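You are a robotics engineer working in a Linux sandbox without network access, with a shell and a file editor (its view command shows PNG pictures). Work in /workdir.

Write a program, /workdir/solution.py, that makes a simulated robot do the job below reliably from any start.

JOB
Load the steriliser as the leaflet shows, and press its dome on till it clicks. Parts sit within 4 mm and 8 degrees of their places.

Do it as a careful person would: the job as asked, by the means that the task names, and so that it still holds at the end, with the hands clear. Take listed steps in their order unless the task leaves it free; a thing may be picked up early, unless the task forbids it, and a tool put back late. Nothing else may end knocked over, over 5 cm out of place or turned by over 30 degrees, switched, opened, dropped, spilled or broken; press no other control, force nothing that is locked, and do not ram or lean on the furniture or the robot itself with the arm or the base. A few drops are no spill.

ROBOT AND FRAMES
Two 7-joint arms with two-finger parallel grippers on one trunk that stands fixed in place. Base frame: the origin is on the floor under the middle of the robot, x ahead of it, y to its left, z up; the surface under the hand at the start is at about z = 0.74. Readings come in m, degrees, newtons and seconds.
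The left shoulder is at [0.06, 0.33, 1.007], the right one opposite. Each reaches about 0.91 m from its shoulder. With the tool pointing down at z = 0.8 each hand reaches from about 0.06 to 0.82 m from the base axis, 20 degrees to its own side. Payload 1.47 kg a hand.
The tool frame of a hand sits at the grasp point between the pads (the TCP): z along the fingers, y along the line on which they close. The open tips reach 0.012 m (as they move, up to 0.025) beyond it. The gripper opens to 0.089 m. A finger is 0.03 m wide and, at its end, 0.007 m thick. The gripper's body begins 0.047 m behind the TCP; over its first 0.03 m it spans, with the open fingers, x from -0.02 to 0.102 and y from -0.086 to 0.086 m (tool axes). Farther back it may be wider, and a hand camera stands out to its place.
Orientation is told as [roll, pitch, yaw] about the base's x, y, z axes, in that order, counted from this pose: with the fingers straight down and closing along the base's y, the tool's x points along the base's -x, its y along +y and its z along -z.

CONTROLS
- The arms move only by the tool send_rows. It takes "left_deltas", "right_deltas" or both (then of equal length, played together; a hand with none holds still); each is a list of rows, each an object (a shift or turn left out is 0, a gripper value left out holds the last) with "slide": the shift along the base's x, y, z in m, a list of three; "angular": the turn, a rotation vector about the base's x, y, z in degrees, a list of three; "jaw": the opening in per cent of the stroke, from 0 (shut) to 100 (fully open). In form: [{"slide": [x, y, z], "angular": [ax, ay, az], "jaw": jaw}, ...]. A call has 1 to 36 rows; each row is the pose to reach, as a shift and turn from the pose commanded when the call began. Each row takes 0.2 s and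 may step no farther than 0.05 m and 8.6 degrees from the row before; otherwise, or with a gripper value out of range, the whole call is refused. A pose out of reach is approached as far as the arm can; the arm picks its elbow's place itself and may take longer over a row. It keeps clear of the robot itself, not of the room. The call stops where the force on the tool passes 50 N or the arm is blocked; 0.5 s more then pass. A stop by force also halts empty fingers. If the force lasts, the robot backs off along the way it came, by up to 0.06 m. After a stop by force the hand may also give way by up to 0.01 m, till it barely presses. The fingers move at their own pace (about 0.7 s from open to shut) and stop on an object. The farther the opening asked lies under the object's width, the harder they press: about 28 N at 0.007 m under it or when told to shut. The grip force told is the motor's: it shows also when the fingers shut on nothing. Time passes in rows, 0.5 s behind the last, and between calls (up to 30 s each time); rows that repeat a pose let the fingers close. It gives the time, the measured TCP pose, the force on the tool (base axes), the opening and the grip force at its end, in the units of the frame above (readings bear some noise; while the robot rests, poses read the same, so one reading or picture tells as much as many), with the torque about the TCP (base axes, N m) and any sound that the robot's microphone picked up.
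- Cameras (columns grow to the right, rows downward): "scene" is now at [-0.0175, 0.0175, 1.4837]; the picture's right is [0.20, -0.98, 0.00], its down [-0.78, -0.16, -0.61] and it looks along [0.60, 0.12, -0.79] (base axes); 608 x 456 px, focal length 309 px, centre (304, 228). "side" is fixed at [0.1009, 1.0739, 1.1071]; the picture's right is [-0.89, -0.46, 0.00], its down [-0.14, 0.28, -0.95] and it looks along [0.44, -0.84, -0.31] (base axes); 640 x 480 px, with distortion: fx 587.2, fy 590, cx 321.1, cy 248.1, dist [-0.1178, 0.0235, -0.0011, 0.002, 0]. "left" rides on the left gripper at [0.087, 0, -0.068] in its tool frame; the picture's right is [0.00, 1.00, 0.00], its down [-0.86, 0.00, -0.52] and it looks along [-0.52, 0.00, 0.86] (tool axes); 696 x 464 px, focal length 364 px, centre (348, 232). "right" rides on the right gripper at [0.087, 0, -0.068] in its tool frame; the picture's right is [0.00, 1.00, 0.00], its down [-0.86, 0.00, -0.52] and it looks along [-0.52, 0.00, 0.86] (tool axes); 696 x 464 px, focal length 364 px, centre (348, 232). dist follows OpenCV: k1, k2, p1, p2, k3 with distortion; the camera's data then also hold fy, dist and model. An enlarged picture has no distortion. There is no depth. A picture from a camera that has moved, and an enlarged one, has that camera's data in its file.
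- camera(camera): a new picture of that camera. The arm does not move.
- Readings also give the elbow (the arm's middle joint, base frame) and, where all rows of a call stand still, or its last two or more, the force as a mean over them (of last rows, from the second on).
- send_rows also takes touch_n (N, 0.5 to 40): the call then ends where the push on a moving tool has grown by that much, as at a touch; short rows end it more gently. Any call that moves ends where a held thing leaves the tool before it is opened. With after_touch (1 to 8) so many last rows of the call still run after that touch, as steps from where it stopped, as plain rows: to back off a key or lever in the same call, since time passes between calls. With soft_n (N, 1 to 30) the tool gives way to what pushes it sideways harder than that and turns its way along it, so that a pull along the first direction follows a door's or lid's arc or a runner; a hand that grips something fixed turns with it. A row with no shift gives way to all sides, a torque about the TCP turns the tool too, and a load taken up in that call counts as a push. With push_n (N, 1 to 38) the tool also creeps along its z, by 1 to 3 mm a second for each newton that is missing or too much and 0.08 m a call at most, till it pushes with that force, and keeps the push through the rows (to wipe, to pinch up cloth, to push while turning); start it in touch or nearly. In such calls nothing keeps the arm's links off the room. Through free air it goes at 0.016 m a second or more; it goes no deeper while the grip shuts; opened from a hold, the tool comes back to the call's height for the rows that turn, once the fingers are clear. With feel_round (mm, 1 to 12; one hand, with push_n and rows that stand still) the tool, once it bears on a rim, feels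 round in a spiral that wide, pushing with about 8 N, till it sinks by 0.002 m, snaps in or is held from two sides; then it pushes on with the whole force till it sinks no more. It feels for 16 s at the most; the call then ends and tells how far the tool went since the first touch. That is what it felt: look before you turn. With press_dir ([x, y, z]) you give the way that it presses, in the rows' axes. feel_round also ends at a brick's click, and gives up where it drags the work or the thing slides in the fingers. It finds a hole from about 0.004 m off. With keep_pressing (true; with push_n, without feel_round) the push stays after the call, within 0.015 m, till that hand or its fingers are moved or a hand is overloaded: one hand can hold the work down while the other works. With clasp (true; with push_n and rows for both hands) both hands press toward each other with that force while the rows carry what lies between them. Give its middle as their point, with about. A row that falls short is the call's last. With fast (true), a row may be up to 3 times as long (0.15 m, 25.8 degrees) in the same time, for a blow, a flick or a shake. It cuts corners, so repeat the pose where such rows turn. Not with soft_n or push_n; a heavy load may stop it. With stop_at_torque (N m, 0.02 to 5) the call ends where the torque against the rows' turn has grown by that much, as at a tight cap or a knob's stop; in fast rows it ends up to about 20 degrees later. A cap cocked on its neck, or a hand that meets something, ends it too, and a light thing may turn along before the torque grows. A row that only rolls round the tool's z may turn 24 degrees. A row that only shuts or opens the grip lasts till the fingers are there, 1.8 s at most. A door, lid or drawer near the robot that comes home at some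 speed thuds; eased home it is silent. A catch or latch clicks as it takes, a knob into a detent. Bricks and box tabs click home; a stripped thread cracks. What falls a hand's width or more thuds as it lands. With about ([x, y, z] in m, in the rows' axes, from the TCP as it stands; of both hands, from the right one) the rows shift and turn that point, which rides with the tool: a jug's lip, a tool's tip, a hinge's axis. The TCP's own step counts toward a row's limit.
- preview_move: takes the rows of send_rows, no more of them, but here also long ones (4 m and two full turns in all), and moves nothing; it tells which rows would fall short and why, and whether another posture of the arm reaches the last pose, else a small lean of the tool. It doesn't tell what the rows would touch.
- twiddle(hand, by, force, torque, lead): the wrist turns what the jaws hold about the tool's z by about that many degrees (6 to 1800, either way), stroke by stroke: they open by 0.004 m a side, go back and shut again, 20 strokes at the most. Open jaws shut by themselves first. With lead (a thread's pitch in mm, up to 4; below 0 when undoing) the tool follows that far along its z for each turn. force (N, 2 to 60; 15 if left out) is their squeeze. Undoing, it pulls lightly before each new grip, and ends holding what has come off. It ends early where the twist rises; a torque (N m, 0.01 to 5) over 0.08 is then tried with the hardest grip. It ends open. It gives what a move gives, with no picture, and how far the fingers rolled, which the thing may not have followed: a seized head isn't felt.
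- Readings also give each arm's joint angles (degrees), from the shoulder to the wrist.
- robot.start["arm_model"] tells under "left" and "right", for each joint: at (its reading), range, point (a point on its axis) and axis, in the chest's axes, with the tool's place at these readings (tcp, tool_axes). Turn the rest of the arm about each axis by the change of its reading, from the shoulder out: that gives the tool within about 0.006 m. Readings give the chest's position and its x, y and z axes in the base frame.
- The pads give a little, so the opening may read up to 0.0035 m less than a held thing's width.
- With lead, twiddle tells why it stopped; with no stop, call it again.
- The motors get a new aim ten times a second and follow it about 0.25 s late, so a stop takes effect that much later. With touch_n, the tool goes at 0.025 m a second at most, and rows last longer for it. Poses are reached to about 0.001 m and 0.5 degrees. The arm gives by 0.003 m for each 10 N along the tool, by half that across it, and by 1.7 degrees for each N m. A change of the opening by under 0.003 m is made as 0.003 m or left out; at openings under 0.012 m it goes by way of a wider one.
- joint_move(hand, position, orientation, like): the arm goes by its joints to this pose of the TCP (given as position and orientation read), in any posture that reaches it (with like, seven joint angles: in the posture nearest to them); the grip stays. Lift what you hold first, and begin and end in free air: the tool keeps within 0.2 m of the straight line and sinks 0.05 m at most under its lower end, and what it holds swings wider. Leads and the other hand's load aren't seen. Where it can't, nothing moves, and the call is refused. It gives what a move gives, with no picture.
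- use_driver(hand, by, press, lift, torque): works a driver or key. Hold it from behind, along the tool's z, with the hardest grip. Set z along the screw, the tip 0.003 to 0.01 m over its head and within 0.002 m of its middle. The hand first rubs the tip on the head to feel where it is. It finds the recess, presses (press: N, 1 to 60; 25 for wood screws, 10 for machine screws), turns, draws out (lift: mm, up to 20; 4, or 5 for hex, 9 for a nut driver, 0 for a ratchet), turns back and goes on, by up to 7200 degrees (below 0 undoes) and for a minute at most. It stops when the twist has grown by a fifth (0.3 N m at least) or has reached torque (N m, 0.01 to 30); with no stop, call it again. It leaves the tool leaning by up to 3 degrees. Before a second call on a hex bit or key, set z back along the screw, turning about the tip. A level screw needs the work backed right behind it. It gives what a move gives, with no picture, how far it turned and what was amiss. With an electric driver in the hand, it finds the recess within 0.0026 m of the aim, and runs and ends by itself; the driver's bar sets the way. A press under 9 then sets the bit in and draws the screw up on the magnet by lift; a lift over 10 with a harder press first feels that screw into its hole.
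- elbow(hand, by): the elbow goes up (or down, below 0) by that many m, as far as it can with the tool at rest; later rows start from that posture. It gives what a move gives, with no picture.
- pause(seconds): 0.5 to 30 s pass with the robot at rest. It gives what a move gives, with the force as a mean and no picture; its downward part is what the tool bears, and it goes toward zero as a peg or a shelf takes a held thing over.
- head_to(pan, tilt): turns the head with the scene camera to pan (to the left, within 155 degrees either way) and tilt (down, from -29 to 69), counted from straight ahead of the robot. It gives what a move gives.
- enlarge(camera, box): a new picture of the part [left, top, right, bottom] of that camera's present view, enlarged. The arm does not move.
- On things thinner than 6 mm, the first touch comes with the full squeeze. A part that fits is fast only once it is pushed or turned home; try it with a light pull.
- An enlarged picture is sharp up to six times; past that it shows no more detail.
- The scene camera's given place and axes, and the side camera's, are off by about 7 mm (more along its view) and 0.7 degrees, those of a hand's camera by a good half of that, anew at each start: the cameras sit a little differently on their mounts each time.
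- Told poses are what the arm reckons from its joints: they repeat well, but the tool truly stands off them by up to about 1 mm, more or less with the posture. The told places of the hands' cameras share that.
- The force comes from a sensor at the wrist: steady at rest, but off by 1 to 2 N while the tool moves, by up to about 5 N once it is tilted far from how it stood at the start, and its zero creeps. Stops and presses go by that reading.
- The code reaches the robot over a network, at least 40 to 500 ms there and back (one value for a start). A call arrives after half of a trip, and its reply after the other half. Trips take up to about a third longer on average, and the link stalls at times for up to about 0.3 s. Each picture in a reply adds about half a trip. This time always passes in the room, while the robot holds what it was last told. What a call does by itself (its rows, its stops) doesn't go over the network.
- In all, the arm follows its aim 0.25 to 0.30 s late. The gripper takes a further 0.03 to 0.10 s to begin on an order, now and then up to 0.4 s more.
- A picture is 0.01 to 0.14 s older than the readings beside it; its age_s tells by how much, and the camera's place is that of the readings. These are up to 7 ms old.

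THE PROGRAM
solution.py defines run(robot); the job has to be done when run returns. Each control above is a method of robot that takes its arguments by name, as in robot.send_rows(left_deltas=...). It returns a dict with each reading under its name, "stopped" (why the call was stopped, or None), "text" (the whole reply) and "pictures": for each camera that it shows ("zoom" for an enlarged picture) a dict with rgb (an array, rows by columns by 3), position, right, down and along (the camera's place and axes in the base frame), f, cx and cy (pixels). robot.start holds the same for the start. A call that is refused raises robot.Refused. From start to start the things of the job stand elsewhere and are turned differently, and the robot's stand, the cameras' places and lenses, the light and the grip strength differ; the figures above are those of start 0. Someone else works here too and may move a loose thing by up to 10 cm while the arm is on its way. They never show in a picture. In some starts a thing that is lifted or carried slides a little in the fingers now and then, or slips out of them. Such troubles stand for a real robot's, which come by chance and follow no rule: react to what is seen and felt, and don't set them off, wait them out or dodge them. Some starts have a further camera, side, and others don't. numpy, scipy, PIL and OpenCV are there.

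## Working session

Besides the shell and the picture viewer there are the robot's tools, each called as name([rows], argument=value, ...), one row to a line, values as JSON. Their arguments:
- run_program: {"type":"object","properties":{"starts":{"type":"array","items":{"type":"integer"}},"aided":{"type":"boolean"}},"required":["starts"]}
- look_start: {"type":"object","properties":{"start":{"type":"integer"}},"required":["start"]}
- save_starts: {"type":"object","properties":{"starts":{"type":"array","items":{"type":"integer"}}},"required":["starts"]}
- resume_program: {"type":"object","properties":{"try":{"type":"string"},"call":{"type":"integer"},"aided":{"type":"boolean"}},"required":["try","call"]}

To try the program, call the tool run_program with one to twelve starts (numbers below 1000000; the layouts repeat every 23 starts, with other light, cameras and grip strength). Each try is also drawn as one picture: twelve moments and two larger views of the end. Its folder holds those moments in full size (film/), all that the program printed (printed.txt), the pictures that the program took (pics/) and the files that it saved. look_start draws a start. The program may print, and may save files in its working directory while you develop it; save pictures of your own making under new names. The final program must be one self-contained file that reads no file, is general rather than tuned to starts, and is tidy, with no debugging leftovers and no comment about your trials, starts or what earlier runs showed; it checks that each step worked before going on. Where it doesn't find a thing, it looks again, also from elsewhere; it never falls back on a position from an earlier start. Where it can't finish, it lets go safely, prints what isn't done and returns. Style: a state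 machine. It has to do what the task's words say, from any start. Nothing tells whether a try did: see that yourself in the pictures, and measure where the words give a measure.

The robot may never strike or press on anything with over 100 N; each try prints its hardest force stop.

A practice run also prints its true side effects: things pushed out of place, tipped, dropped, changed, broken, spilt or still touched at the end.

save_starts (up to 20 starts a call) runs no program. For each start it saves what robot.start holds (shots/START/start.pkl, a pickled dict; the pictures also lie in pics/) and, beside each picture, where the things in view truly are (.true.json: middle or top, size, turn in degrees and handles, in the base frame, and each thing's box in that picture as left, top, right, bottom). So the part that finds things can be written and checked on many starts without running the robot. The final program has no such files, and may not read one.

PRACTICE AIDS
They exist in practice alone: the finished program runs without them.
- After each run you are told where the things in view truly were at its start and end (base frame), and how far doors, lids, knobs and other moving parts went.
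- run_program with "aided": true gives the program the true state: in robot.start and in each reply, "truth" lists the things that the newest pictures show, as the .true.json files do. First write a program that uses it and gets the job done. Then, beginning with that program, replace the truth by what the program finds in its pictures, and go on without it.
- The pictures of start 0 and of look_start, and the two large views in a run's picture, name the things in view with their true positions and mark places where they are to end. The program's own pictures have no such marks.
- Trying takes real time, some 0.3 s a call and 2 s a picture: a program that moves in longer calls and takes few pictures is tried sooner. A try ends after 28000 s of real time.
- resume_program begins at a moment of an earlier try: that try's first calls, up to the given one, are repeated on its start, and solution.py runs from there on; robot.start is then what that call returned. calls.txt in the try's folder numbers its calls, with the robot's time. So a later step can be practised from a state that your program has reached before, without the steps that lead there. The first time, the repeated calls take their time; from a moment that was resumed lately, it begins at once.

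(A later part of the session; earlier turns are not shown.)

```bash
cd /workdir && cat build.sh && wc -l src/*.py && awk 'length>130 {print FILENAME": "FNR": "length}' src/*.py
```

```text
#!/bin/bash
cd /workdir; out=solution.py; : > $out
for f in src/[0-9]*.py "$@"; do cat $f >> $out; printf '\n\n' >> $out; done
python3 - <<'PY'
s=open('/workdir/solution.py').read().rstrip('\n')+'\n'; open('/workdir/solution.py','w').write(s); compile(s,'solution.py','exec')
PY
   132 src/10_geometry.py
   268 src/20_shapes.py
    37 src/25_gripper.py
   322 src/30_vision.py
   206 src/35_search.py
   260 src/40_arm.py
   175 src/50_plan.py
   187 src/55_scene.py
   393 src/60_job.py
  1980 total
src/20_shapes.py: 255: 134
src/40_arm.py: 82: 131
src/50_plan.py: 115: 131
src/55_scene.py: 170: 131
```

```bash
cd /workdir && cat src/60_job.py
```

```text
# ---------------------------------------------------------------- the job

class State(Enum):
    SURVEY = auto()
    SEARCH = auto()
    CALIBRATE = auto()
    PLAN = auto()
    APPROACH = auto()
    GRASP = auto()
    CARRY = auto()
    SET_DOWN = auto()
    CHECK = auto()
    INSPECT = auto()
    PRESS = auto()
    RECOVER = auto()
    UNBLOCK = auto()
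    SET_ASIDE = auto()
    PUT_BACK = auto()
    FINISH = auto()


# Where each hand's camera looks first: x, y and the side (degrees) it looks from.
FIRST_LOOKS = {"right": [(0.58, -0.15, 100), (0.7, -0.17, 10), (0.56, -0.15, -80)],
               "left": [(0.58, 0.38, -100), (0.6, 0.38, -10), (0.6, 0.42, 80)]}
FURTHER_LOOKS = [(0.5, 0.5), (0.5, -0.15), (0.5, 0.2), (0.78, 0), (0.76, 0.45), (0.6, -0.45)]
# What to do after the first, second, ... mishap with a part that is still in hand.
RESORTS = [State.CARRY] * 2 + [State.SET_ASIDE] * 2 + [State.PUT_BACK] * 2 + [State.FINISH]
MOST_STEPS, MOST_MISHAPS, MOST_BLOCKAGES, MOST_PRESSES = 300, 20, 8, 3


class Job:
    def __init__(self, robot):
        self.arms = self.left, self.right = Arm(robot, "left"), Arm(robot, "right")
        self.arm, self.scene = self.right, Scene()
        self.move, self.first_views, self.shunned = None, [], []
        self.searches = self.blockages = self.presses = 0
        self.step, self.in_doubt, self.clicked = None, True, False
        self.unconfirmed = np.zeros(3)

    def run(self):
        state, mishaps = State.SURVEY, 0
        for steps in range(2 * MOST_STEPS):
            if state is State.FINISH or state is State.PLAN and (steps > MOST_STEPS or mishaps > MOST_MISHAPS):
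                break
            try:
                state = getattr(self, state.name.lower())()
            except Interrupted as reason:
                print(f"{state.name.lower()} interrupted: {reason}")
                state, mishaps = State.RECOVER if mishaps < 2 * MOST_MISHAPS else State.FINISH, mishaps + 1
        self.finish()

    # Helpers.

    def other(self, arm):
        return self.right if arm is self.left else self.left

    def park(self, arm, terrain):
        if np.linalg.norm(arm.tool.p - arm.parking.p) > 0.02:
            self.arm = arm
            arm.travel(arm.parking, terrain)

    def take_turn(self, arm, terrain):
        """Only one arm is over the table at a time."""
        self.park(self.other(arm), terrain)
        self.arm = arm

    def look_round(self, target, sides, distance, terrain, arm=None):
        """Pictures of the target from these sides (degrees from straight beyond it), by the nearer arm if none is given."""
        arm = arm or min(self.arms, key=lambda arm: np.linalg.norm(target - arm.shoulder))
        self.take_turn(arm, terrain)
        views = []
        for side in sorted(sides, reverse=bool(arm.joints[6] < 0)):
            if pose := viewpoint(arm, terrain, target, bearing(target - arm.shoulder) + side * DEGREE, distance):
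                arm.travel(pose, terrain)
                arm.set_jaw(STROKE)
                views.append(arm.look())
        return views

    def planner(self, part):
        return Planner(self.arms, part, self.scene.things + self.scene.lost, self.shunned)

    def measure_held(self, view):
        """Finds how the part lies in the fingers, and gives it as seen: it can slide and swing only between the pads."""
        move = self.move
        if not move.arm.holds(move.grip):
            raise Interrupted("the part has left the fingers")
        squash = np.eye(3)
        if move.grip.soft:
            across, flattening = move.held.R[1], 1 - move.arm.width / move.grip.width
            bulge = np.cross(across, UP)
            squash = np.eye(3) - flattening * (np.outer(across, across) - 0.15 * np.outer(bulge, bulge))
        kind, roll = (held_dome_kind, 1) if move.part.kind is dome_kind else (move.part.kind, 0.2)
        expected, closing, fits = view.tool * move.held, view.tool.R[:, 1], []
        sideways = unit(np.cross(closing, UP))
        axes = np.column_stack([sideways, closing, np.cross(sideways, closing)])
        for angle, slide in product((0, -14, 14, -28, 28), (0, -9, 9)):
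            start = expected.turned(angle * DEGREE * closing, expected.apply(move.grip.middle)).moved(slide * MM * UP)
            part = Thing(kind, start, squash)
            guess = Guess(start, (0.5, 0.5, 3), (roll, 4, 0.2), axes, move.grip.middle)
            share = adjust({part: guess}, [view], WIDE[1:])[part]
            fits.append((share - 0.25 * bool(angle or slide), part.pose))
            if fits[0][0] > kind.least_share:
                break
        share, pose = max(fits, key=lambda fit: fit[0])
        if share > 0.8 * kind.least_share:
            move.held = view.tool.inverse() * pose
        return Thing(kind, view.tool * move.held)

    def placing_pose(self, planner, goal):
        move = self.move
        merits, tools = planner.places(move.arm, move.grip, move.held.inverse()[None], goal, HOVER)
        return merits[0], tools[0]

    def next_resort(self, at_least=0):
        """Counts a mishap with the part in hand, and tells what to try next."""
        self.move.mishaps = max(self.move.mishaps + 1, at_least)
        return RESORTS[min(self.move.mishaps, len(RESORTS)) - 1]

    def let_go(self, opening):
        move = self.move
        move.part.pose, move.held = move.arm.tool * move.held, None
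        move.arm.set_jaw(opening)
        move.arm.glide(move.arm.tool.moved(HOVER * UP), step=0.015)

    # The states.

    def survey(self):
        """Looks over the table from high up and finds the things."""
        scene, unknown = self.scene, Terrain([], floor=1.01)
        views = [arm.look() for arm in self.arms]
        for arm in (self.arm, self.other(self.arm)):
            self.take_turn(arm, unknown)
            for x, y, side in sorted(FIRST_LOOKS[arm.side], key=lambda look: look[2] * np.sign(arm.joints[6])):
                arm.travel(viewpoint(arm, unknown, np.array([x, y, TABLE]), side * DEGREE, 0.46), unknown)
                views.append(arm.look())
        scene.first_sight(views)
        self.first_views = views
        return State.SEARCH

    def search(self):
        """Looks for what is missing: where it was last, then over the rest of the table."""
        scene = self.scene
        targets = [thing.middle for thing in scene.lost[:1]] * 2 + [np.array([x, y, TABLE]) for x, y in FURTHER_LOOKS]
        if not scene.missing():
            self.searches = 0
        elif self.searches < len(targets):
            sides, distance = ((-60, 50, 130), 0.42) if self.searches else ((-110, 0, 110), 0.33)
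            self.searches += 1
            views = self.look_round(targets[self.searches - 1], sides, distance, scene.terrain(TABLE + 0.16))
            scene.review(views)
            scene.find_missing(views)
            return State.SEARCH
        if not scene.things:
            return State.FINISH
        return State.CALIBRATE if scene.table is None else State.PLAN

    def calibrate(self):
        """Takes close pictures with each hand, which settle how its camera is mounted."""
        scene, views = self.scene, self.first_views
        terrain = scene.terrain()
        for arm, kinds in ((self.left, [rack_kind]), (self.right, [collar_kind, teat_kind])):
            if middles := [thing.middle for thing in scene.things if thing.kind in kinds]:
                target = min(middles, key=lambda middle: np.linalg.norm(middle - arm.shoulder))
                views = views + self.look_round(target, (-90, 90), 0.22, terrain, arm)
        scene.calibrate(scene.things, views, NEAR, by_holes=True)
        for thing in scene.things:
            if thing.kind not in FIXTURES:
                measure(thing, views, NEAR, scene.besides(thing))
        scene.note_table()
        return State.PLAN

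    def plan(self):
        """Chooses the next move: the best of a part to its seat, or else one to a better place on the table."""
        scene = self.scene
        kind = next(iter(scene.undone()), None)
        if self.in_doubt or self.step and kind is not self.step:
            return State.INSPECT
        if kind is None:
            return State.FINISH if self.clicked or self.presses >= MOST_PRESSES else State.PRESS
        planners = [self.planner(part) for part in scene.all_of(kind) if not scene.is_seated(part)]
        move = None
        for seat in scene.empty_seats(kind):
            move = best_of(planner.best_move(seat) for planner in planners)
            for planner in planners:
                if not move or move.merit < Planner.GOOD:
                    to_beat = -np.inf if not move else move.merit + 3 * (not move.rest)
                    move = planner.relay(scene.free_spots(planner.part, planner.without), seat, to_beat) or move
            if move:
                self.move = move
                return State.APPROACH
        return State.UNBLOCK

    def unblock(self):
        """No part of this step can be moved: looks at them again, and then shifts a loose thing that is near one."""
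        scene = self.scene
        parts = [part for part in scene.all_of(scene.undone()[0]) if not scene.is_seated(part)]
        self.blockages += 1
        if self.blockages > MOST_BLOCKAGES or not parts:
            return State.FINISH
        if self.blockages % 2 == 0:
            for part, neighbour in scene.loose_neighbours(parts):
                planner = self.planner(neighbour)
                spots = scene.free_spots(neighbour, planner.without, away_from=part)
                if move := best_of(planner.best_move(goal, rest) for goal, rest in planner.rests(spots)):
                    self.move = move
                    return State.APPROACH
        for part in parts:
            scene.lose(part)
        return State.SEARCH

    def approach(self):
        """Goes over the part and looks whether it and its neighbours are where they were."""
        move, scene = self.move, self.scene
        arm, part = move.arm, move.part
        terrain = scene.terrain()
        self.take_turn(arm, terrain)
        arm.travel(move.pick, terrain, over=HOVER)
        arm.set_jaw(max(move.opening, 0.06))
        before, view = Thing(part.kind, part.pose), arm.look()
        if not scene.confirm(part, [view]) and np.linalg.norm(part.middle - self.unconfirmed) > 4 * MM:
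            self.unconfirmed = part.middle
            scene.lose(part)
        if not scene.review([view], but=part) or part in scene.lost:
            return State.SEARCH
        if np.linalg.norm(part.middle - before.middle) > 3 * MM:
            return State.PLAN
        move.pick = move.pick.turned(swing(before.pose.axis, part.pose.axis), before.middle).moved(part.middle - before.middle)
        return State.GRASP

    def grasp(self):
        move = self.move
        arm, grip = move.arm, move.grip
        self.shunned.append(move.pick)
        arm.set_jaw(move.opening)
        arm.settle(move.pick.moved(HOVER * UP))
        if arm.glide(move.pick, step=0.005, touch=5):
            raise Interrupted("the fingers met something on the way down")
        arm.settle(move.pick)
        arm.squeeze(grip)
        if not arm.holds(grip):
            raise Interrupted("the fingers did not close on the part")
        self.shunned.pop()
        move.held = arm.tool.inverse() * move.part.pose
        move.held = move.held.moved([0, -move.held.apply(grip.middle)[1], 0])
        arm.glide(arm.tool.moved(0.05 * UP), step=0.015)
        return State.CARRY

    def carry(self):
        """Brings the part over its goal, and measures it there against what it is to go on."""
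        move, scene = self.move, self.scene
        arm, part = move.arm, move.part
        planner = self.planner(part)
        self.measure_held(arm.look())
        merit, place = self.placing_pose(planner, move.goal)
        if not np.isfinite(merit):
            return self.next_resort(at_least=3)
        goal = place * move.held
        rise = 0.02 - planner.without.gap(goal.apply(part.kind.shape.skin))
        arm.travel(place, planner.without, max(rise, 0.04), move.load)
        view = arm.look()
        seen = self.measure_held(view)
        part.pose = seen.pose
        # The rack, when held, hides what it goes on.
        if not move.rest and part.kind is not rack_kind:
            holder = scene.holder(part.kind)
            before = holder.pose
            if scene.confirm(holder, [view], NEAR, [seen if thing is part else thing for thing in scene.besides(holder)]):
                goal = holder.pose * before.inverse() * goal
        move.goal = goal
        return State.SET_DOWN

    def set_down(self):
        move = self.move
        arm, part = move.arm, move.part
        place = move.goal * move.held.inverse()
        arm.settle(place.moved((arm.tool.p[2] - place.p[2]) * UP))
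        early = (20 if move.rest else part.kind.lead) * MM
        if arm.glide(place.moved(early * UP), step=0.004, touch=8 if move.grip.soft else 5):
            raise Interrupted("the part met something on the way down")
        arm.glide(place.moved(-(2 if move.rest else 1) * MM * UP), step=0.001, touch=3)
        self.step = part.kind
        self.let_go(move.grip.width + Planner.RELEASE)
        part.pose = move.rest or move.goal
        return State.CHECK

    def check(self):
        """Looks whether the part stayed where it was let go."""
        arm, part, scene = self.move.arm, self.move.part, self.scene
        arm.set_jaw(STROKE)
        if part.kind in PLACES:
            view = arm.look()
            if not self.move.rest:
                scene.confirm(scene.holder(part.kind), [view], NEAR)
            if not scene.confirm(part, [view]):
                scene.lose(part)
        return State.SEARCH

    def inspect(self):
        """Looks at the steriliser from three sides, before the first step and after each."""
        scene = self.scene
        for base in scene.all_of(base_kind):
            closed = dome_kind not in scene.undone()
            target = base.pose.apply((0.12 if closed else 0.04) * UP)
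            scene.inspect(self.look_round(target, (-110, 0, 110), 0.27, scene.terrain()))
        self.step, self.in_doubt = None, False
        return State.SEARCH

    def press(self):
        """Presses on the dome's knob with shut fingers, harder step by step, till it clicks."""
        scene = self.scene
        self.presses += 1
        terrain, top = scene.terrain(), scene.all_of(dome_kind)[0].pose.apply(DOME.height * UP)
        azimuth, lean = grid(np.arange(0, 360, 15) * DEGREE, np.arange(0, 41, 5) * DEGREE, [0]).T[:2]
        R = attitude(azimuth, 0.0, lean)
        edge = np.column_stack([-PAD_HALF * np.minimum(lean / (5 * DEGREE), 1), 0 * lean, fingertip(0.0) + 0 * lean])
        tools = Pose(top - dot(R, edge[:, None]), R)
        strains = np.array([arm.postures(tools, 0.05)[1] + lean / (10 * DEGREE) for arm in self.arms])
        side, best = np.unravel_index(np.argmin(strains), strains.shape)
        arm, touch = self.arms[side], tools[best]
        self.take_turn(arm, terrain)
        arm.set_jaw(0.0)
        arm.travel(touch, terrain, over=0.025)
        arm.settle(touch.moved(0.025 * UP))
        clicks, unloaded = arm.clicks, arm.force[2]
        if not arm.glide(touch.moved(-0.012 * UP), step=0.002, touch=3):
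            scene.lose(scene.all_of(dome_kind)[0])
            raise Interrupted("the dome's knob is not there")
        for _ in range(30):
            if arm.clicks > clicks or arm.force[2] - unloaded > 45:
                break
            arm.glide(arm.tool.moved(-2 * MM * UP), step=0.001)
        self.clicked, self.in_doubt = arm.clicks > clicks, True
        arm.glide(touch.moved(0.05 * UP))
        return State.PLAN

    def recover(self):
        """After a mishap: tries again with a part that is still held, else lets go, backs off and looks anew."""
        arm, move, scene = self.arm, self.move, self.scene
        if move and move.held:
            arm.wait()
            if arm.holds(move.grip):
                state = self.next_resort()
                arm.glide(arm.tool.moved(0.04 * UP))
                return state
            last = arm.tool * move.held
            move.part.pose, move.held = Pose.flat(*last.p[:2], TABLE, bearing(last.R[:, 0])), None
        if move and arm is move.arm and arm.width < move.opening:
            arm.set_jaw(move.opening)
        arm.glide(arm.tool.moved(0.06 * UP))
        if move and move.part in scene.things and not scene.is_seated(move.part):
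            scene.lose(move.part)
        self.searches = 0
        return State.SEARCH if self.first_views else State.SURVEY

    def set_aside(self):
        """Finds a place on the table for a part that cannot go to its goal as it is held."""
        move = self.move
        planner = self.planner(move.part)
        rests = list(planner.rests(self.scene.free_spots(move.part, planner.without)))
        merits = [self.placing_pose(planner, goal)[0] - 0.1 * rest.tilt for goal, rest in rests]
        self.in_doubt = True
        if not np.isfinite(merits).any():
            return State.PUT_BACK
        move.goal, move.rest = rests[np.argmax(merits)]
        return State.CARRY

    def put_back(self):
        """Lets the part go where it was taken, to be looked at anew."""
        move = self.move
        move.arm.travel(move.pick, self.planner(move.part).without, HOVER, move.load)
        move.arm.glide(move.pick, step=0.004, touch=3)
        self.let_go(move.opening)
        self.shunned.append(move.pick)
        self.scene.lose(move.part)
        return State.SEARCH

    def finish(self):
        """Lets go of what is still held, takes the hands clear and tells what is not done."""
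        move = self.move
        try:
            if move and move.held:
                move.arm.glide(move.arm.tool.moved((TABLE - move.arm.tool.p[2]) * UP), step=0.005, touch=4)
                self.let_go(move.opening)
            for arm in (self.arm, self.other(self.arm)):
                self.park(arm, self.scene.terrain())
        except Interrupted as reason:
            print(f"the hands could not be taken clear: {reason}")
        undone = [f"{kind.name} not in place" for kind in self.scene.undone()] + ["dome not clicked home"] * (not self.clicked)
        print("Not done: " + ", ".join(undone) if undone else "Done: the steriliser is loaded and its dome has clicked.")


def run(robot):
    Job(robot).run()
```

```bash
cd /workdir && cat src/10_geometry.py src/40_arm.py
```

```text
"""Load a bottle steriliser as its leaflet shows and press the dome home.

The hand cameras find every thing by fitting its shape to coloured edges. A planner picks the hand,
the grasp and the tool poses that are in reach and clear of the other things; a part that cannot go
to its place in one move is first set down on the table, nearer or more upright. Each part is
measured again in the fingers before it is put in, and checked in its place afterwards.
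"""
from dataclasses import dataclass, field, replace
from enum import Enum, auto
from functools import cache, cached_property
from itertools import product

import cv2
import numpy as np
from scipy.spatial.transform import Rotation, Slerp

MM = 0.001
DEGREE = np.pi / 180
TABLE = 0.74
UP = np.array([0.0, 0.0, 1.0])


# ---------------------------------------------------------------- geometry

def unit(v):
    return v / np.maximum(np.linalg.norm(v, axis=-1, keepdims=True), 1e-12)


def dot(a, b):
    return np.sum(a * b, axis=-1)


def turn(vector):
    return Rotation.from_rotvec(vector).as_matrix()


def heading(angle):
    return np.stack([np.cos(angle), np.sin(angle), np.zeros_like(angle, dtype=float)], axis=-1)


def bearing(v):
    return np.arctan2(v[..., 1], v[..., 0])


def wrap(angle):
    return (angle + np.pi) % (2 * np.pi) - np.pi


def angle_between(a, b):
    return np.degrees(np.arccos(np.clip(dot(unit(a), unit(b)), -1, 1)))


def swing(a, b):
    """The shortest rotation vector that takes direction a to direction b."""
    normal = np.cross(a, b)
    size = np.linalg.norm(normal)
    return normal / size * np.arctan2(size, a @ b) if size > 1e-9 else np.array([np.pi * (a @ b < 0), 0, 0])


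def grid(xs, ys, zs):
    return np.stack(np.meshgrid(xs, ys, zs), axis=-1).reshape(-1, 3)


def directions(tilts, count):
    """Axes at these angles (degrees) from the vertical, spread round it."""
    axes = []
    for tilt in np.radians(tilts):
        around = np.linspace(0, 2 * np.pi, count if np.sin(tilt) > 0.01 else 1, endpoint=False)
        axes.append(np.sin(tilt) * heading(around) + np.cos(tilt) * UP)
    return np.concatenate(axes)


@dataclass(frozen=True, eq=False)
class Pose:
    """A place and its axes, or an array of them."""
    p: np.ndarray
    R: np.ndarray

    @staticmethod
    def along(p, axis):
        """With z along the axis and y level."""
        R = Rotation.from_euler("ZY", [bearing(axis), angle_between(axis, UP) * DEGREE]).as_matrix()
        return Pose(np.asarray(p, float), R)

    @staticmethod
    def flat(x, y, z, yaw=0.0):
        return Pose(np.array([x, y, z], float), turn(yaw * UP))

    @property
    def axis(self):
        return self.R[..., 2]

    @property
    def tilt(self):
        return angle_between(self.axis, UP)

    def __getitem__(self, which):
        return Pose(self.p[which], self.R[which])

    def __mul__(self, other):
        return Pose(self.p + (self.R @ other.p[..., None])[..., 0], self.R @ other.R)

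    def inverse(self):
        R = np.swapaxes(self.R, -1, -2)
        return Pose(-(R @ self.p[..., None])[..., 0], R)

    def apply(self, points):
        return points @ np.swapaxes(self.R, -1, -2) + (self.p if self.p.ndim == 1 else self.p[..., None, :])

    def local(self, points):
        return (points - self.p) @ self.R

    def moved(self, shift):
        return Pose(self.p + shift, self.R)

    def turned(self, vector, centre):
        R = turn(vector)
        return Pose(centre + R @ (self.p - centre), R @ self.R)

    def angle_to(self, other):
        return np.degrees(Rotation.from_matrix(other.R @ np.swapaxes(self.R, -1, -2)).magnitude())


def attitude(azimuth, roll, lean):
    """Tool axes with the camera on the side of the azimuth and the fingers leaning that way from straight down."""
    angles = np.stack(np.broadcast_arrays(azimuth, roll, -lean), axis=-1)
    return Rotation.from_euler("ZXY", angles).as_matrix() @ np.diag([1.0, -1.0, -1.0])


def attitude_angles(R):
    """Azimuth, roll and lean of tool axes."""
    return bearing(R[..., 1]) + np.pi / 2, -np.arcsin(np.clip(R[..., 2, 1], -1, 1)), np.arctan2(R[..., 2, 0], -R[..., 2, 2])
# ---------------------------------------------------------------- room to move

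class Terrain:
    """Heights of the things over the table, widened by several margins. What is above it can go straight up or down."""
    CORNER, SIZE = np.array([0.15, -0.78]), np.array([1150, 1680])
    MARGINS = (1, 2, 3, 5, 8, 15)
    LEVEL = 0.1 * MM

    def __init__(self, things, floor=TABLE):
        heights = np.full(self.SIZE, floor / self.LEVEL, np.int16)
        for thing in things:
            for shape, pose in thing.bodies():
                points = pose.apply(shape.skin)
                np.maximum.at(heights.ravel(), self.cells(points), (points[:, 2] / self.LEVEL).astype(np.int16))
        heights = cv2.morphologyEx(heights, cv2.MORPH_CLOSE, np.ones((3, 3), np.uint8))
        self.maps = {}
        for margin, growth in zip(self.MARGINS, np.diff(self.MARGINS, prepend=0)):
            heights = cv2.dilate(heights, cv2.getStructuringElement(cv2.MORPH_ELLIPSE, (2 * growth + 1,) * 2))
            self.maps[margin] = heights.ravel()

    def cells(self, points):
        rows, columns = (np.clip(((points[..., k] - self.CORNER[k]) / MM).astype(int), 0, self.SIZE[k] - 1) for k in (0, 1))
        return rows * self.SIZE[1] + columns

    def gap(self, points, margin=15, cells=None):
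        """How far each set of points is above what lies within the margin (mm) of it."""
        heights = self.maps[margin][self.cells(points) if cells is None else cells]
        return np.min(points[..., 2] - self.LEVEL * heights, axis=-1)

    def clearance(self, points):
        """The room (mm) round each set of points; room below counts for more than room to the side."""
        cells = self.cells(points)
        return np.max([np.minimum(margin, 1.6 / MM * self.gap(points, margin, cells)) for margin in self.MARGINS[:-1]], axis=0)

    def room_at(self, spots):
        """How far these spots on the table are from the nearest thing."""
        clear = (self.LEVEL * self.maps[1] < TABLE + MM).reshape(self.SIZE)
        return MM * cv2.distanceTransform(clear.astype(np.uint8), cv2.DIST_L2, 5).ravel()[self.cells(spots)]


# ---------------------------------------------------------------- the arms

class Interrupted(Exception):
    """A move did not end as planned."""


class Refusal(Interrupted):
    """The robot would not begin a move."""


def about_y(angle):
    return turn(angle[..., None] * [0.0, 1.0, 0.0])


def about_z(angle):
    return turn(angle[..., None] * UP)


class Arm:
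    """One arm. Its joints turn in turn about z and y; the left arm's readings count the turns about z backwards."""
    UPPER_ARM, FOREARM, HAND = np.array([[0.0525, 0, 0.293], [-0.0775, 0, 0.3425], [-0.076, 0, 0.247]])
    SPAN = 0.637
    BALL = directions([90, 115, 145, 180], 10)
    FLIP = np.diag([-1.0, 1, -1])

    def __init__(self, robot, side):
        self.robot, self.side = robot, side
        sign = 1 if side == "left" else -1
        self.senses = np.resize([-sign, 1], 7)
        self.shoulder = np.array([0.06, 0.33 * sign, 1.007])
        self.parking = Pose(np.array([0.33, 0.5 * sign, 1.1]), attitude(20 * DEGREE * sign, 0.0, 0.0))
        self.mount, self.clicks = Mount(), 0
        self.read(robot.start)

    def read(self, reply):
        R = Rotation.from_euler("xyz", reply[self.side + "_orientation"], degrees=True).as_matrix() @ self.FLIP
        self.tool = Pose(np.array(reply[self.side + "_position"], float), R)
        self.joints = self.senses * np.radians(reply[self.side + "_joint angles"])
        self.width = reply[self.side + "_grip_width"]
        self.grip_force = reply[self.side + "_gripper_force"]
        self.force = np.array(reply[self.side + "_wrist_force"], float)
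        self.clicks += any(line.startswith("heard") and ("snap" in line or "click" in line) for line in reply["text"].splitlines())

    def look(self):
        return View(self.robot.camera(camera=self.side)["pictures"][self.side], self.mount, self.tool, self.width)

    # What the arm can do.

    def links(self, joints):
        """The poses of the forearm (at the wrist) and of the tool, for an array of postures."""
        q = joints.T
        upper = about_z(q[0]) @ about_y(q[1]) @ about_z(q[2])
        lower = upper @ about_y(q[3])
        forearm = Pose(self.shoulder + upper @ self.UPPER_ARM + lower @ self.FOREARM, lower @ about_z(q[4]))
        hand = forearm.R @ about_y(q[5])
        return forearm, Pose(forearm.p + hand @ self.HAND, hand @ about_z(q[6] + np.pi))

    def postures(self, tools, lift=0.0, step=10, near=None):
        """For an array of tool poses, the least strained postures with the elbow up, and their strains.

        Each turn of the last joint fixes the wrist and so the forearm; the right turn sets the wrist's hinge square to it.
        """
        last = np.radians(np.arange(-160, 161, step))
        x, y, z = (tools.R[:, None, :, k] for k in range(3))
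        cosine, sine = np.cos(last)[:, None], np.sin(last)[:, None]
        offset, hinge = cosine * x - sine * y, -sine * x - cosine * y
        wrist = tools.p[:, None] - self.HAND[2] * z + self.HAND[0] * offset - self.shoulder
        level, height = np.hypot(wrist[..., 0], wrist[..., 1]), wrist[..., 2]
        (a, a_angle), (b, b_angle) = ((np.linalg.norm(v), np.arctan2(v[0], v[2])) for v in (self.UPPER_ARM, self.FOREARM))
        bend = np.arccos(np.clip((level ** 2 + height ** 2 - a * a - b * b) / (2 * a * b), -1, 1))
        first = bearing(wrist)
        second = np.arctan2(level, height) - np.arctan2(b * np.sin(bend), a + b * np.cos(bend)) - a_angle
        fourth = bend + a_angle - b_angle
        outward, pitch = heading(first), (second + fourth)[..., None]
        forearm, under = np.sin(pitch) * outward + np.cos(pitch) * UP, np.cos(pitch) * outward - np.sin(pitch) * UP
        fifth = np.arctan2(-dot(hinge, under), dot(hinge, np.cross(UP, outward)))
        sixth = np.arctan2(dot(forearm, offset), dot(forearm, z))
        joints = np.stack(np.broadcast_arrays(first, second, 0.0, fourth, fifth, sixth, last), axis=-1)
        askew = np.maximum(np.abs(dot(forearm, hinge)) / DEGREE - 0.65 * step, 0)
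        span = np.hypot(level, np.maximum(np.abs(height), height + lift))
        strain = ((last / (150 * DEGREE)) ** 2 + (fifth / (90 * DEGREE)) ** 2 + (np.maximum(span - 0.56, 0) / 0.07) ** 2
                  + (np.maximum(30 * DEGREE - sixth, 0) / (30 * DEGREE)) ** 2 + askew ** 2)
        strain[(askew > 4) | (span > self.SPAN) | (level < 0.2) | (wrist[..., 0] < 0.12) | (fourth > 165 * DEGREE)
               | (np.abs(fifth) > 140 * DEGREE) | (sixth < -70 * DEGREE) | (sixth > 160 * DEGREE)] += 1000
        best = np.argmin(strain + (0 if near is None else 4 * np.sum((joints - near) ** 2, axis=-1)), axis=1)
        rows = np.arange(len(best))
        return joints[rows, best], np.where(strain[rows, best] < 1000, strain[rows, best], np.inf)

    def posture(self, tool, near=None):
        return self.postures(tool[None], step=1, near=near)[0][0]

    @staticmethod
    def poise(tools):
        """A merit for the attitude of each tool pose; minus infinity where it leans too far."""
        _, roll, lean = attitude_angles(tools.R)
        possible = (lean > -46 * DEGREE) & (lean < 64 * DEGREE) & (np.abs(roll) < 22 * DEGREE)
        strain = (lean / np.where(lean > 0, 38 * DEGREE, 28 * DEGREE)) ** 2 + (roll / (12 * DEGREE)) ** 2
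        return np.where(possible, -strain, -np.inf)

    def body(self, joints, points, tools=None):
        """Points on the gripper (given in tool axes), the wrist and the forearm, for an array of postures."""
        forearm, reached = self.links(joints)
        tools = tools or reached
        balls = [(tools.p - back * tools.axis, 0.052) for back in (0.19, 0.23, 0.27)]
        balls += [(forearm.p + side * width * forearm.R[..., 1] - back * forearm.axis, 0.05)
                  for back, width in ((0, 0.055), (0.07, 0.055), (0.14, 0.04), (0.21, 0.015)) for side in (-1, 0, 1)]
        return np.concatenate([tools.apply(points)] + [middle[:, None] + r * self.BALL for middle, r in balls], axis=1)

    # Moving.

    def command(self, control, **arguments):
        """Calls a control of the robot. Tells whether a touch ended the call; any other stop interrupts."""
        try:
            reply = control(**arguments)
        except self.robot.Refused as refusal:
            raise Refusal(str(refusal)) from None
        self.read(reply)
        if reply["stopped"] and "as much as was asked" not in reply["stopped"]:
            raise Interrupted(reply["stopped"])
        return bool(reply["stopped"])

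    def send(self, rows, **options):
        return self.command(self.robot.send_rows, **{self.side + "_deltas": rows}, **options)

    def follow(self, path, step=0.03, touch=None):
        """Goes from where the tool is along a path (an array of poses). Tells whether a touch ended the move."""
        start = self.tool
        poses = self.paced(Pose(np.concatenate([[start.p], path.p]), np.concatenate([[start.R], path.R])), step)
        while poses:
            part, poses = poses[:36], poses[36:]
            rows = [{"slide": (pose.p - start.p).tolist(),
                     "angular": Rotation.from_matrix(pose.R @ start.R.T).as_rotvec(degrees=True).tolist()} for pose in part]
            if self.send(rows, **({"touch_n": touch} if touch else {})):
                return True
            start = part[-1]
        return False

    @staticmethod
    def paced(path, step):
        """Poses along a path, no more than a step or six degrees apart."""
        effort = np.hypot(np.linalg.norm(np.diff(path.p, axis=0), axis=1) / step, path[:-1].angle_to(path[1:]) / 6.5)
        effort = np.concatenate([[0], np.cumsum(effort + 1e-6)])
        marks = np.linspace(0, effort[-1], int(effort[-1]) + 2)[1:]
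        places = np.column_stack([np.interp(marks, effort, column) for column in path.p.T])
        return [Pose(p, R) for p, R in zip(places, Slerp(effort, Rotation.from_matrix(path.R))(marks).as_matrix())]

    def glide(self, goal, step=0.02, touch=None):
        return self.follow(goal[None], step, touch)

    def settle(self, goal):
        """Makes up what the arm fell short of a goal."""
        for _ in range(3):
            miss, askew = np.linalg.norm(goal.p - self.tool.p), self.tool.angle_to(goal)
            if miss < 0.7 * MM and askew < 0.4:
                return
            self.glide(goal)
        if np.linalg.norm(goal.p - self.tool.p) > 2.5 * MM or self.tool.angle_to(goal) > 2:
            raise Interrupted("the arm does not reach its pose")

    def shaft(self, tool, joints, height):
        """Tool poses from this one straight up to the height, drawn in where the arm would not reach."""
        rises = np.linspace(0, max(height - tool.p[2], 0), 20)[:, None] * UP
        wrists = self.links(joints[None])[0].p - self.shoulder + rises
        span = max(self.SPAN, np.linalg.norm(wrists[0]))
        allowed = np.sqrt(span ** 2 - np.minimum(wrists[:, 2], 0.55) ** 2)
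        drawn = np.minimum(allowed / np.hypot(wrists[:, 0], wrists[:, 1]) - 1, 0)[:, None] * wrists * [1, 1, 0]
        return Pose(tool.p + rises + drawn, np.tile(tool.R, (20, 1, 1)))

    def swing_to(self, goal, joints):
        """Moves the joints evenly to that posture, in stretches short enough to keep near the planned way."""
        count = int(np.abs(joints - self.joints)[:6].max() / (60 * DEGREE)) + 1
        stops = np.linspace(self.joints, joints, count + 1)[1:]
        for tool, like in zip([*self.links(stops)[1][:-1], goal], stops):
            orientation = Rotation.from_matrix(tool.R @ self.FLIP).as_euler("xyz", degrees=True)
            try:
                self.command(self.robot.joint_move, hand=self.side, position=tool.p.tolist(),
                             orientation=orientation.tolist(), like=np.degrees(self.senses * like).tolist())
            except Refusal:
                way = self.links(np.linspace(self.joints, like, 20))[1]
                self.follow(way.moved(np.linspace(self.tool.p - way.p[0], tool.p - way.p[-1], 20)))

    def travel(self, goal, terrain, over=0.0, load=np.zeros((0, 3))):
        """Up, across the terrain and down to that far over the goal. The load is points on what the hand holds."""
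        points = np.concatenate([gripper_points(round(self.width, 3), round(self.width, 3)), load])
        final = self.posture(goal)
        goal = goal.moved(over * UP)
        final = self.posture(goal, near=final)
        for height in np.arange(min(self.tool.p[2], goal.p[2]), 1.3, 0.015):
            ascent, descent = self.shaft(self.tool, self.joints, height), self.shaft(goal, final, height)
            start = self.joints + self.posture(ascent[-1], self.joints) - self.posture(self.tool, self.joints)
            end = self.posture(descent[-1], near=final)
            if terrain.gap(self.body(np.linspace(start, end, 60), points)).min() > 0.02:
                break
        else:
            raise Interrupted("there is no clear way")
        if height > self.tool.p[2] + 3 * MM:
            self.follow(ascent)
        self.swing_to(descent[-1], end)
        if height > goal.p[2] + MM:
            self.follow(descent[::-1])
        if np.linalg.norm(goal.p - self.tool.p) > 4 * MM or self.tool.angle_to(goal) > 2:
            self.glide(goal)

    def holds(self, grip):
        return self.grip_force > (1.5 if grip.soft else 10) and self.width < grip.width + 3 * MM

    def set_jaw(self, width):
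        if abs(width - self.width) > MM or self.grip_force > 1:
            self.send([{"jaw": float(np.clip(100 * width / STROKE, 0, 100))}])

    def squeeze(self, grip):
        """Closes on the grip; on a soft one, waits till the fingers have stopped working into it."""
        self.set_jaw(grip.squeezed)
        for _ in range(6 * grip.soft):
            self.wait()
            if self.grip_force < 5.5:
                break

    def wait(self):
        self.command(self.robot.pause, seconds=0.5)
```

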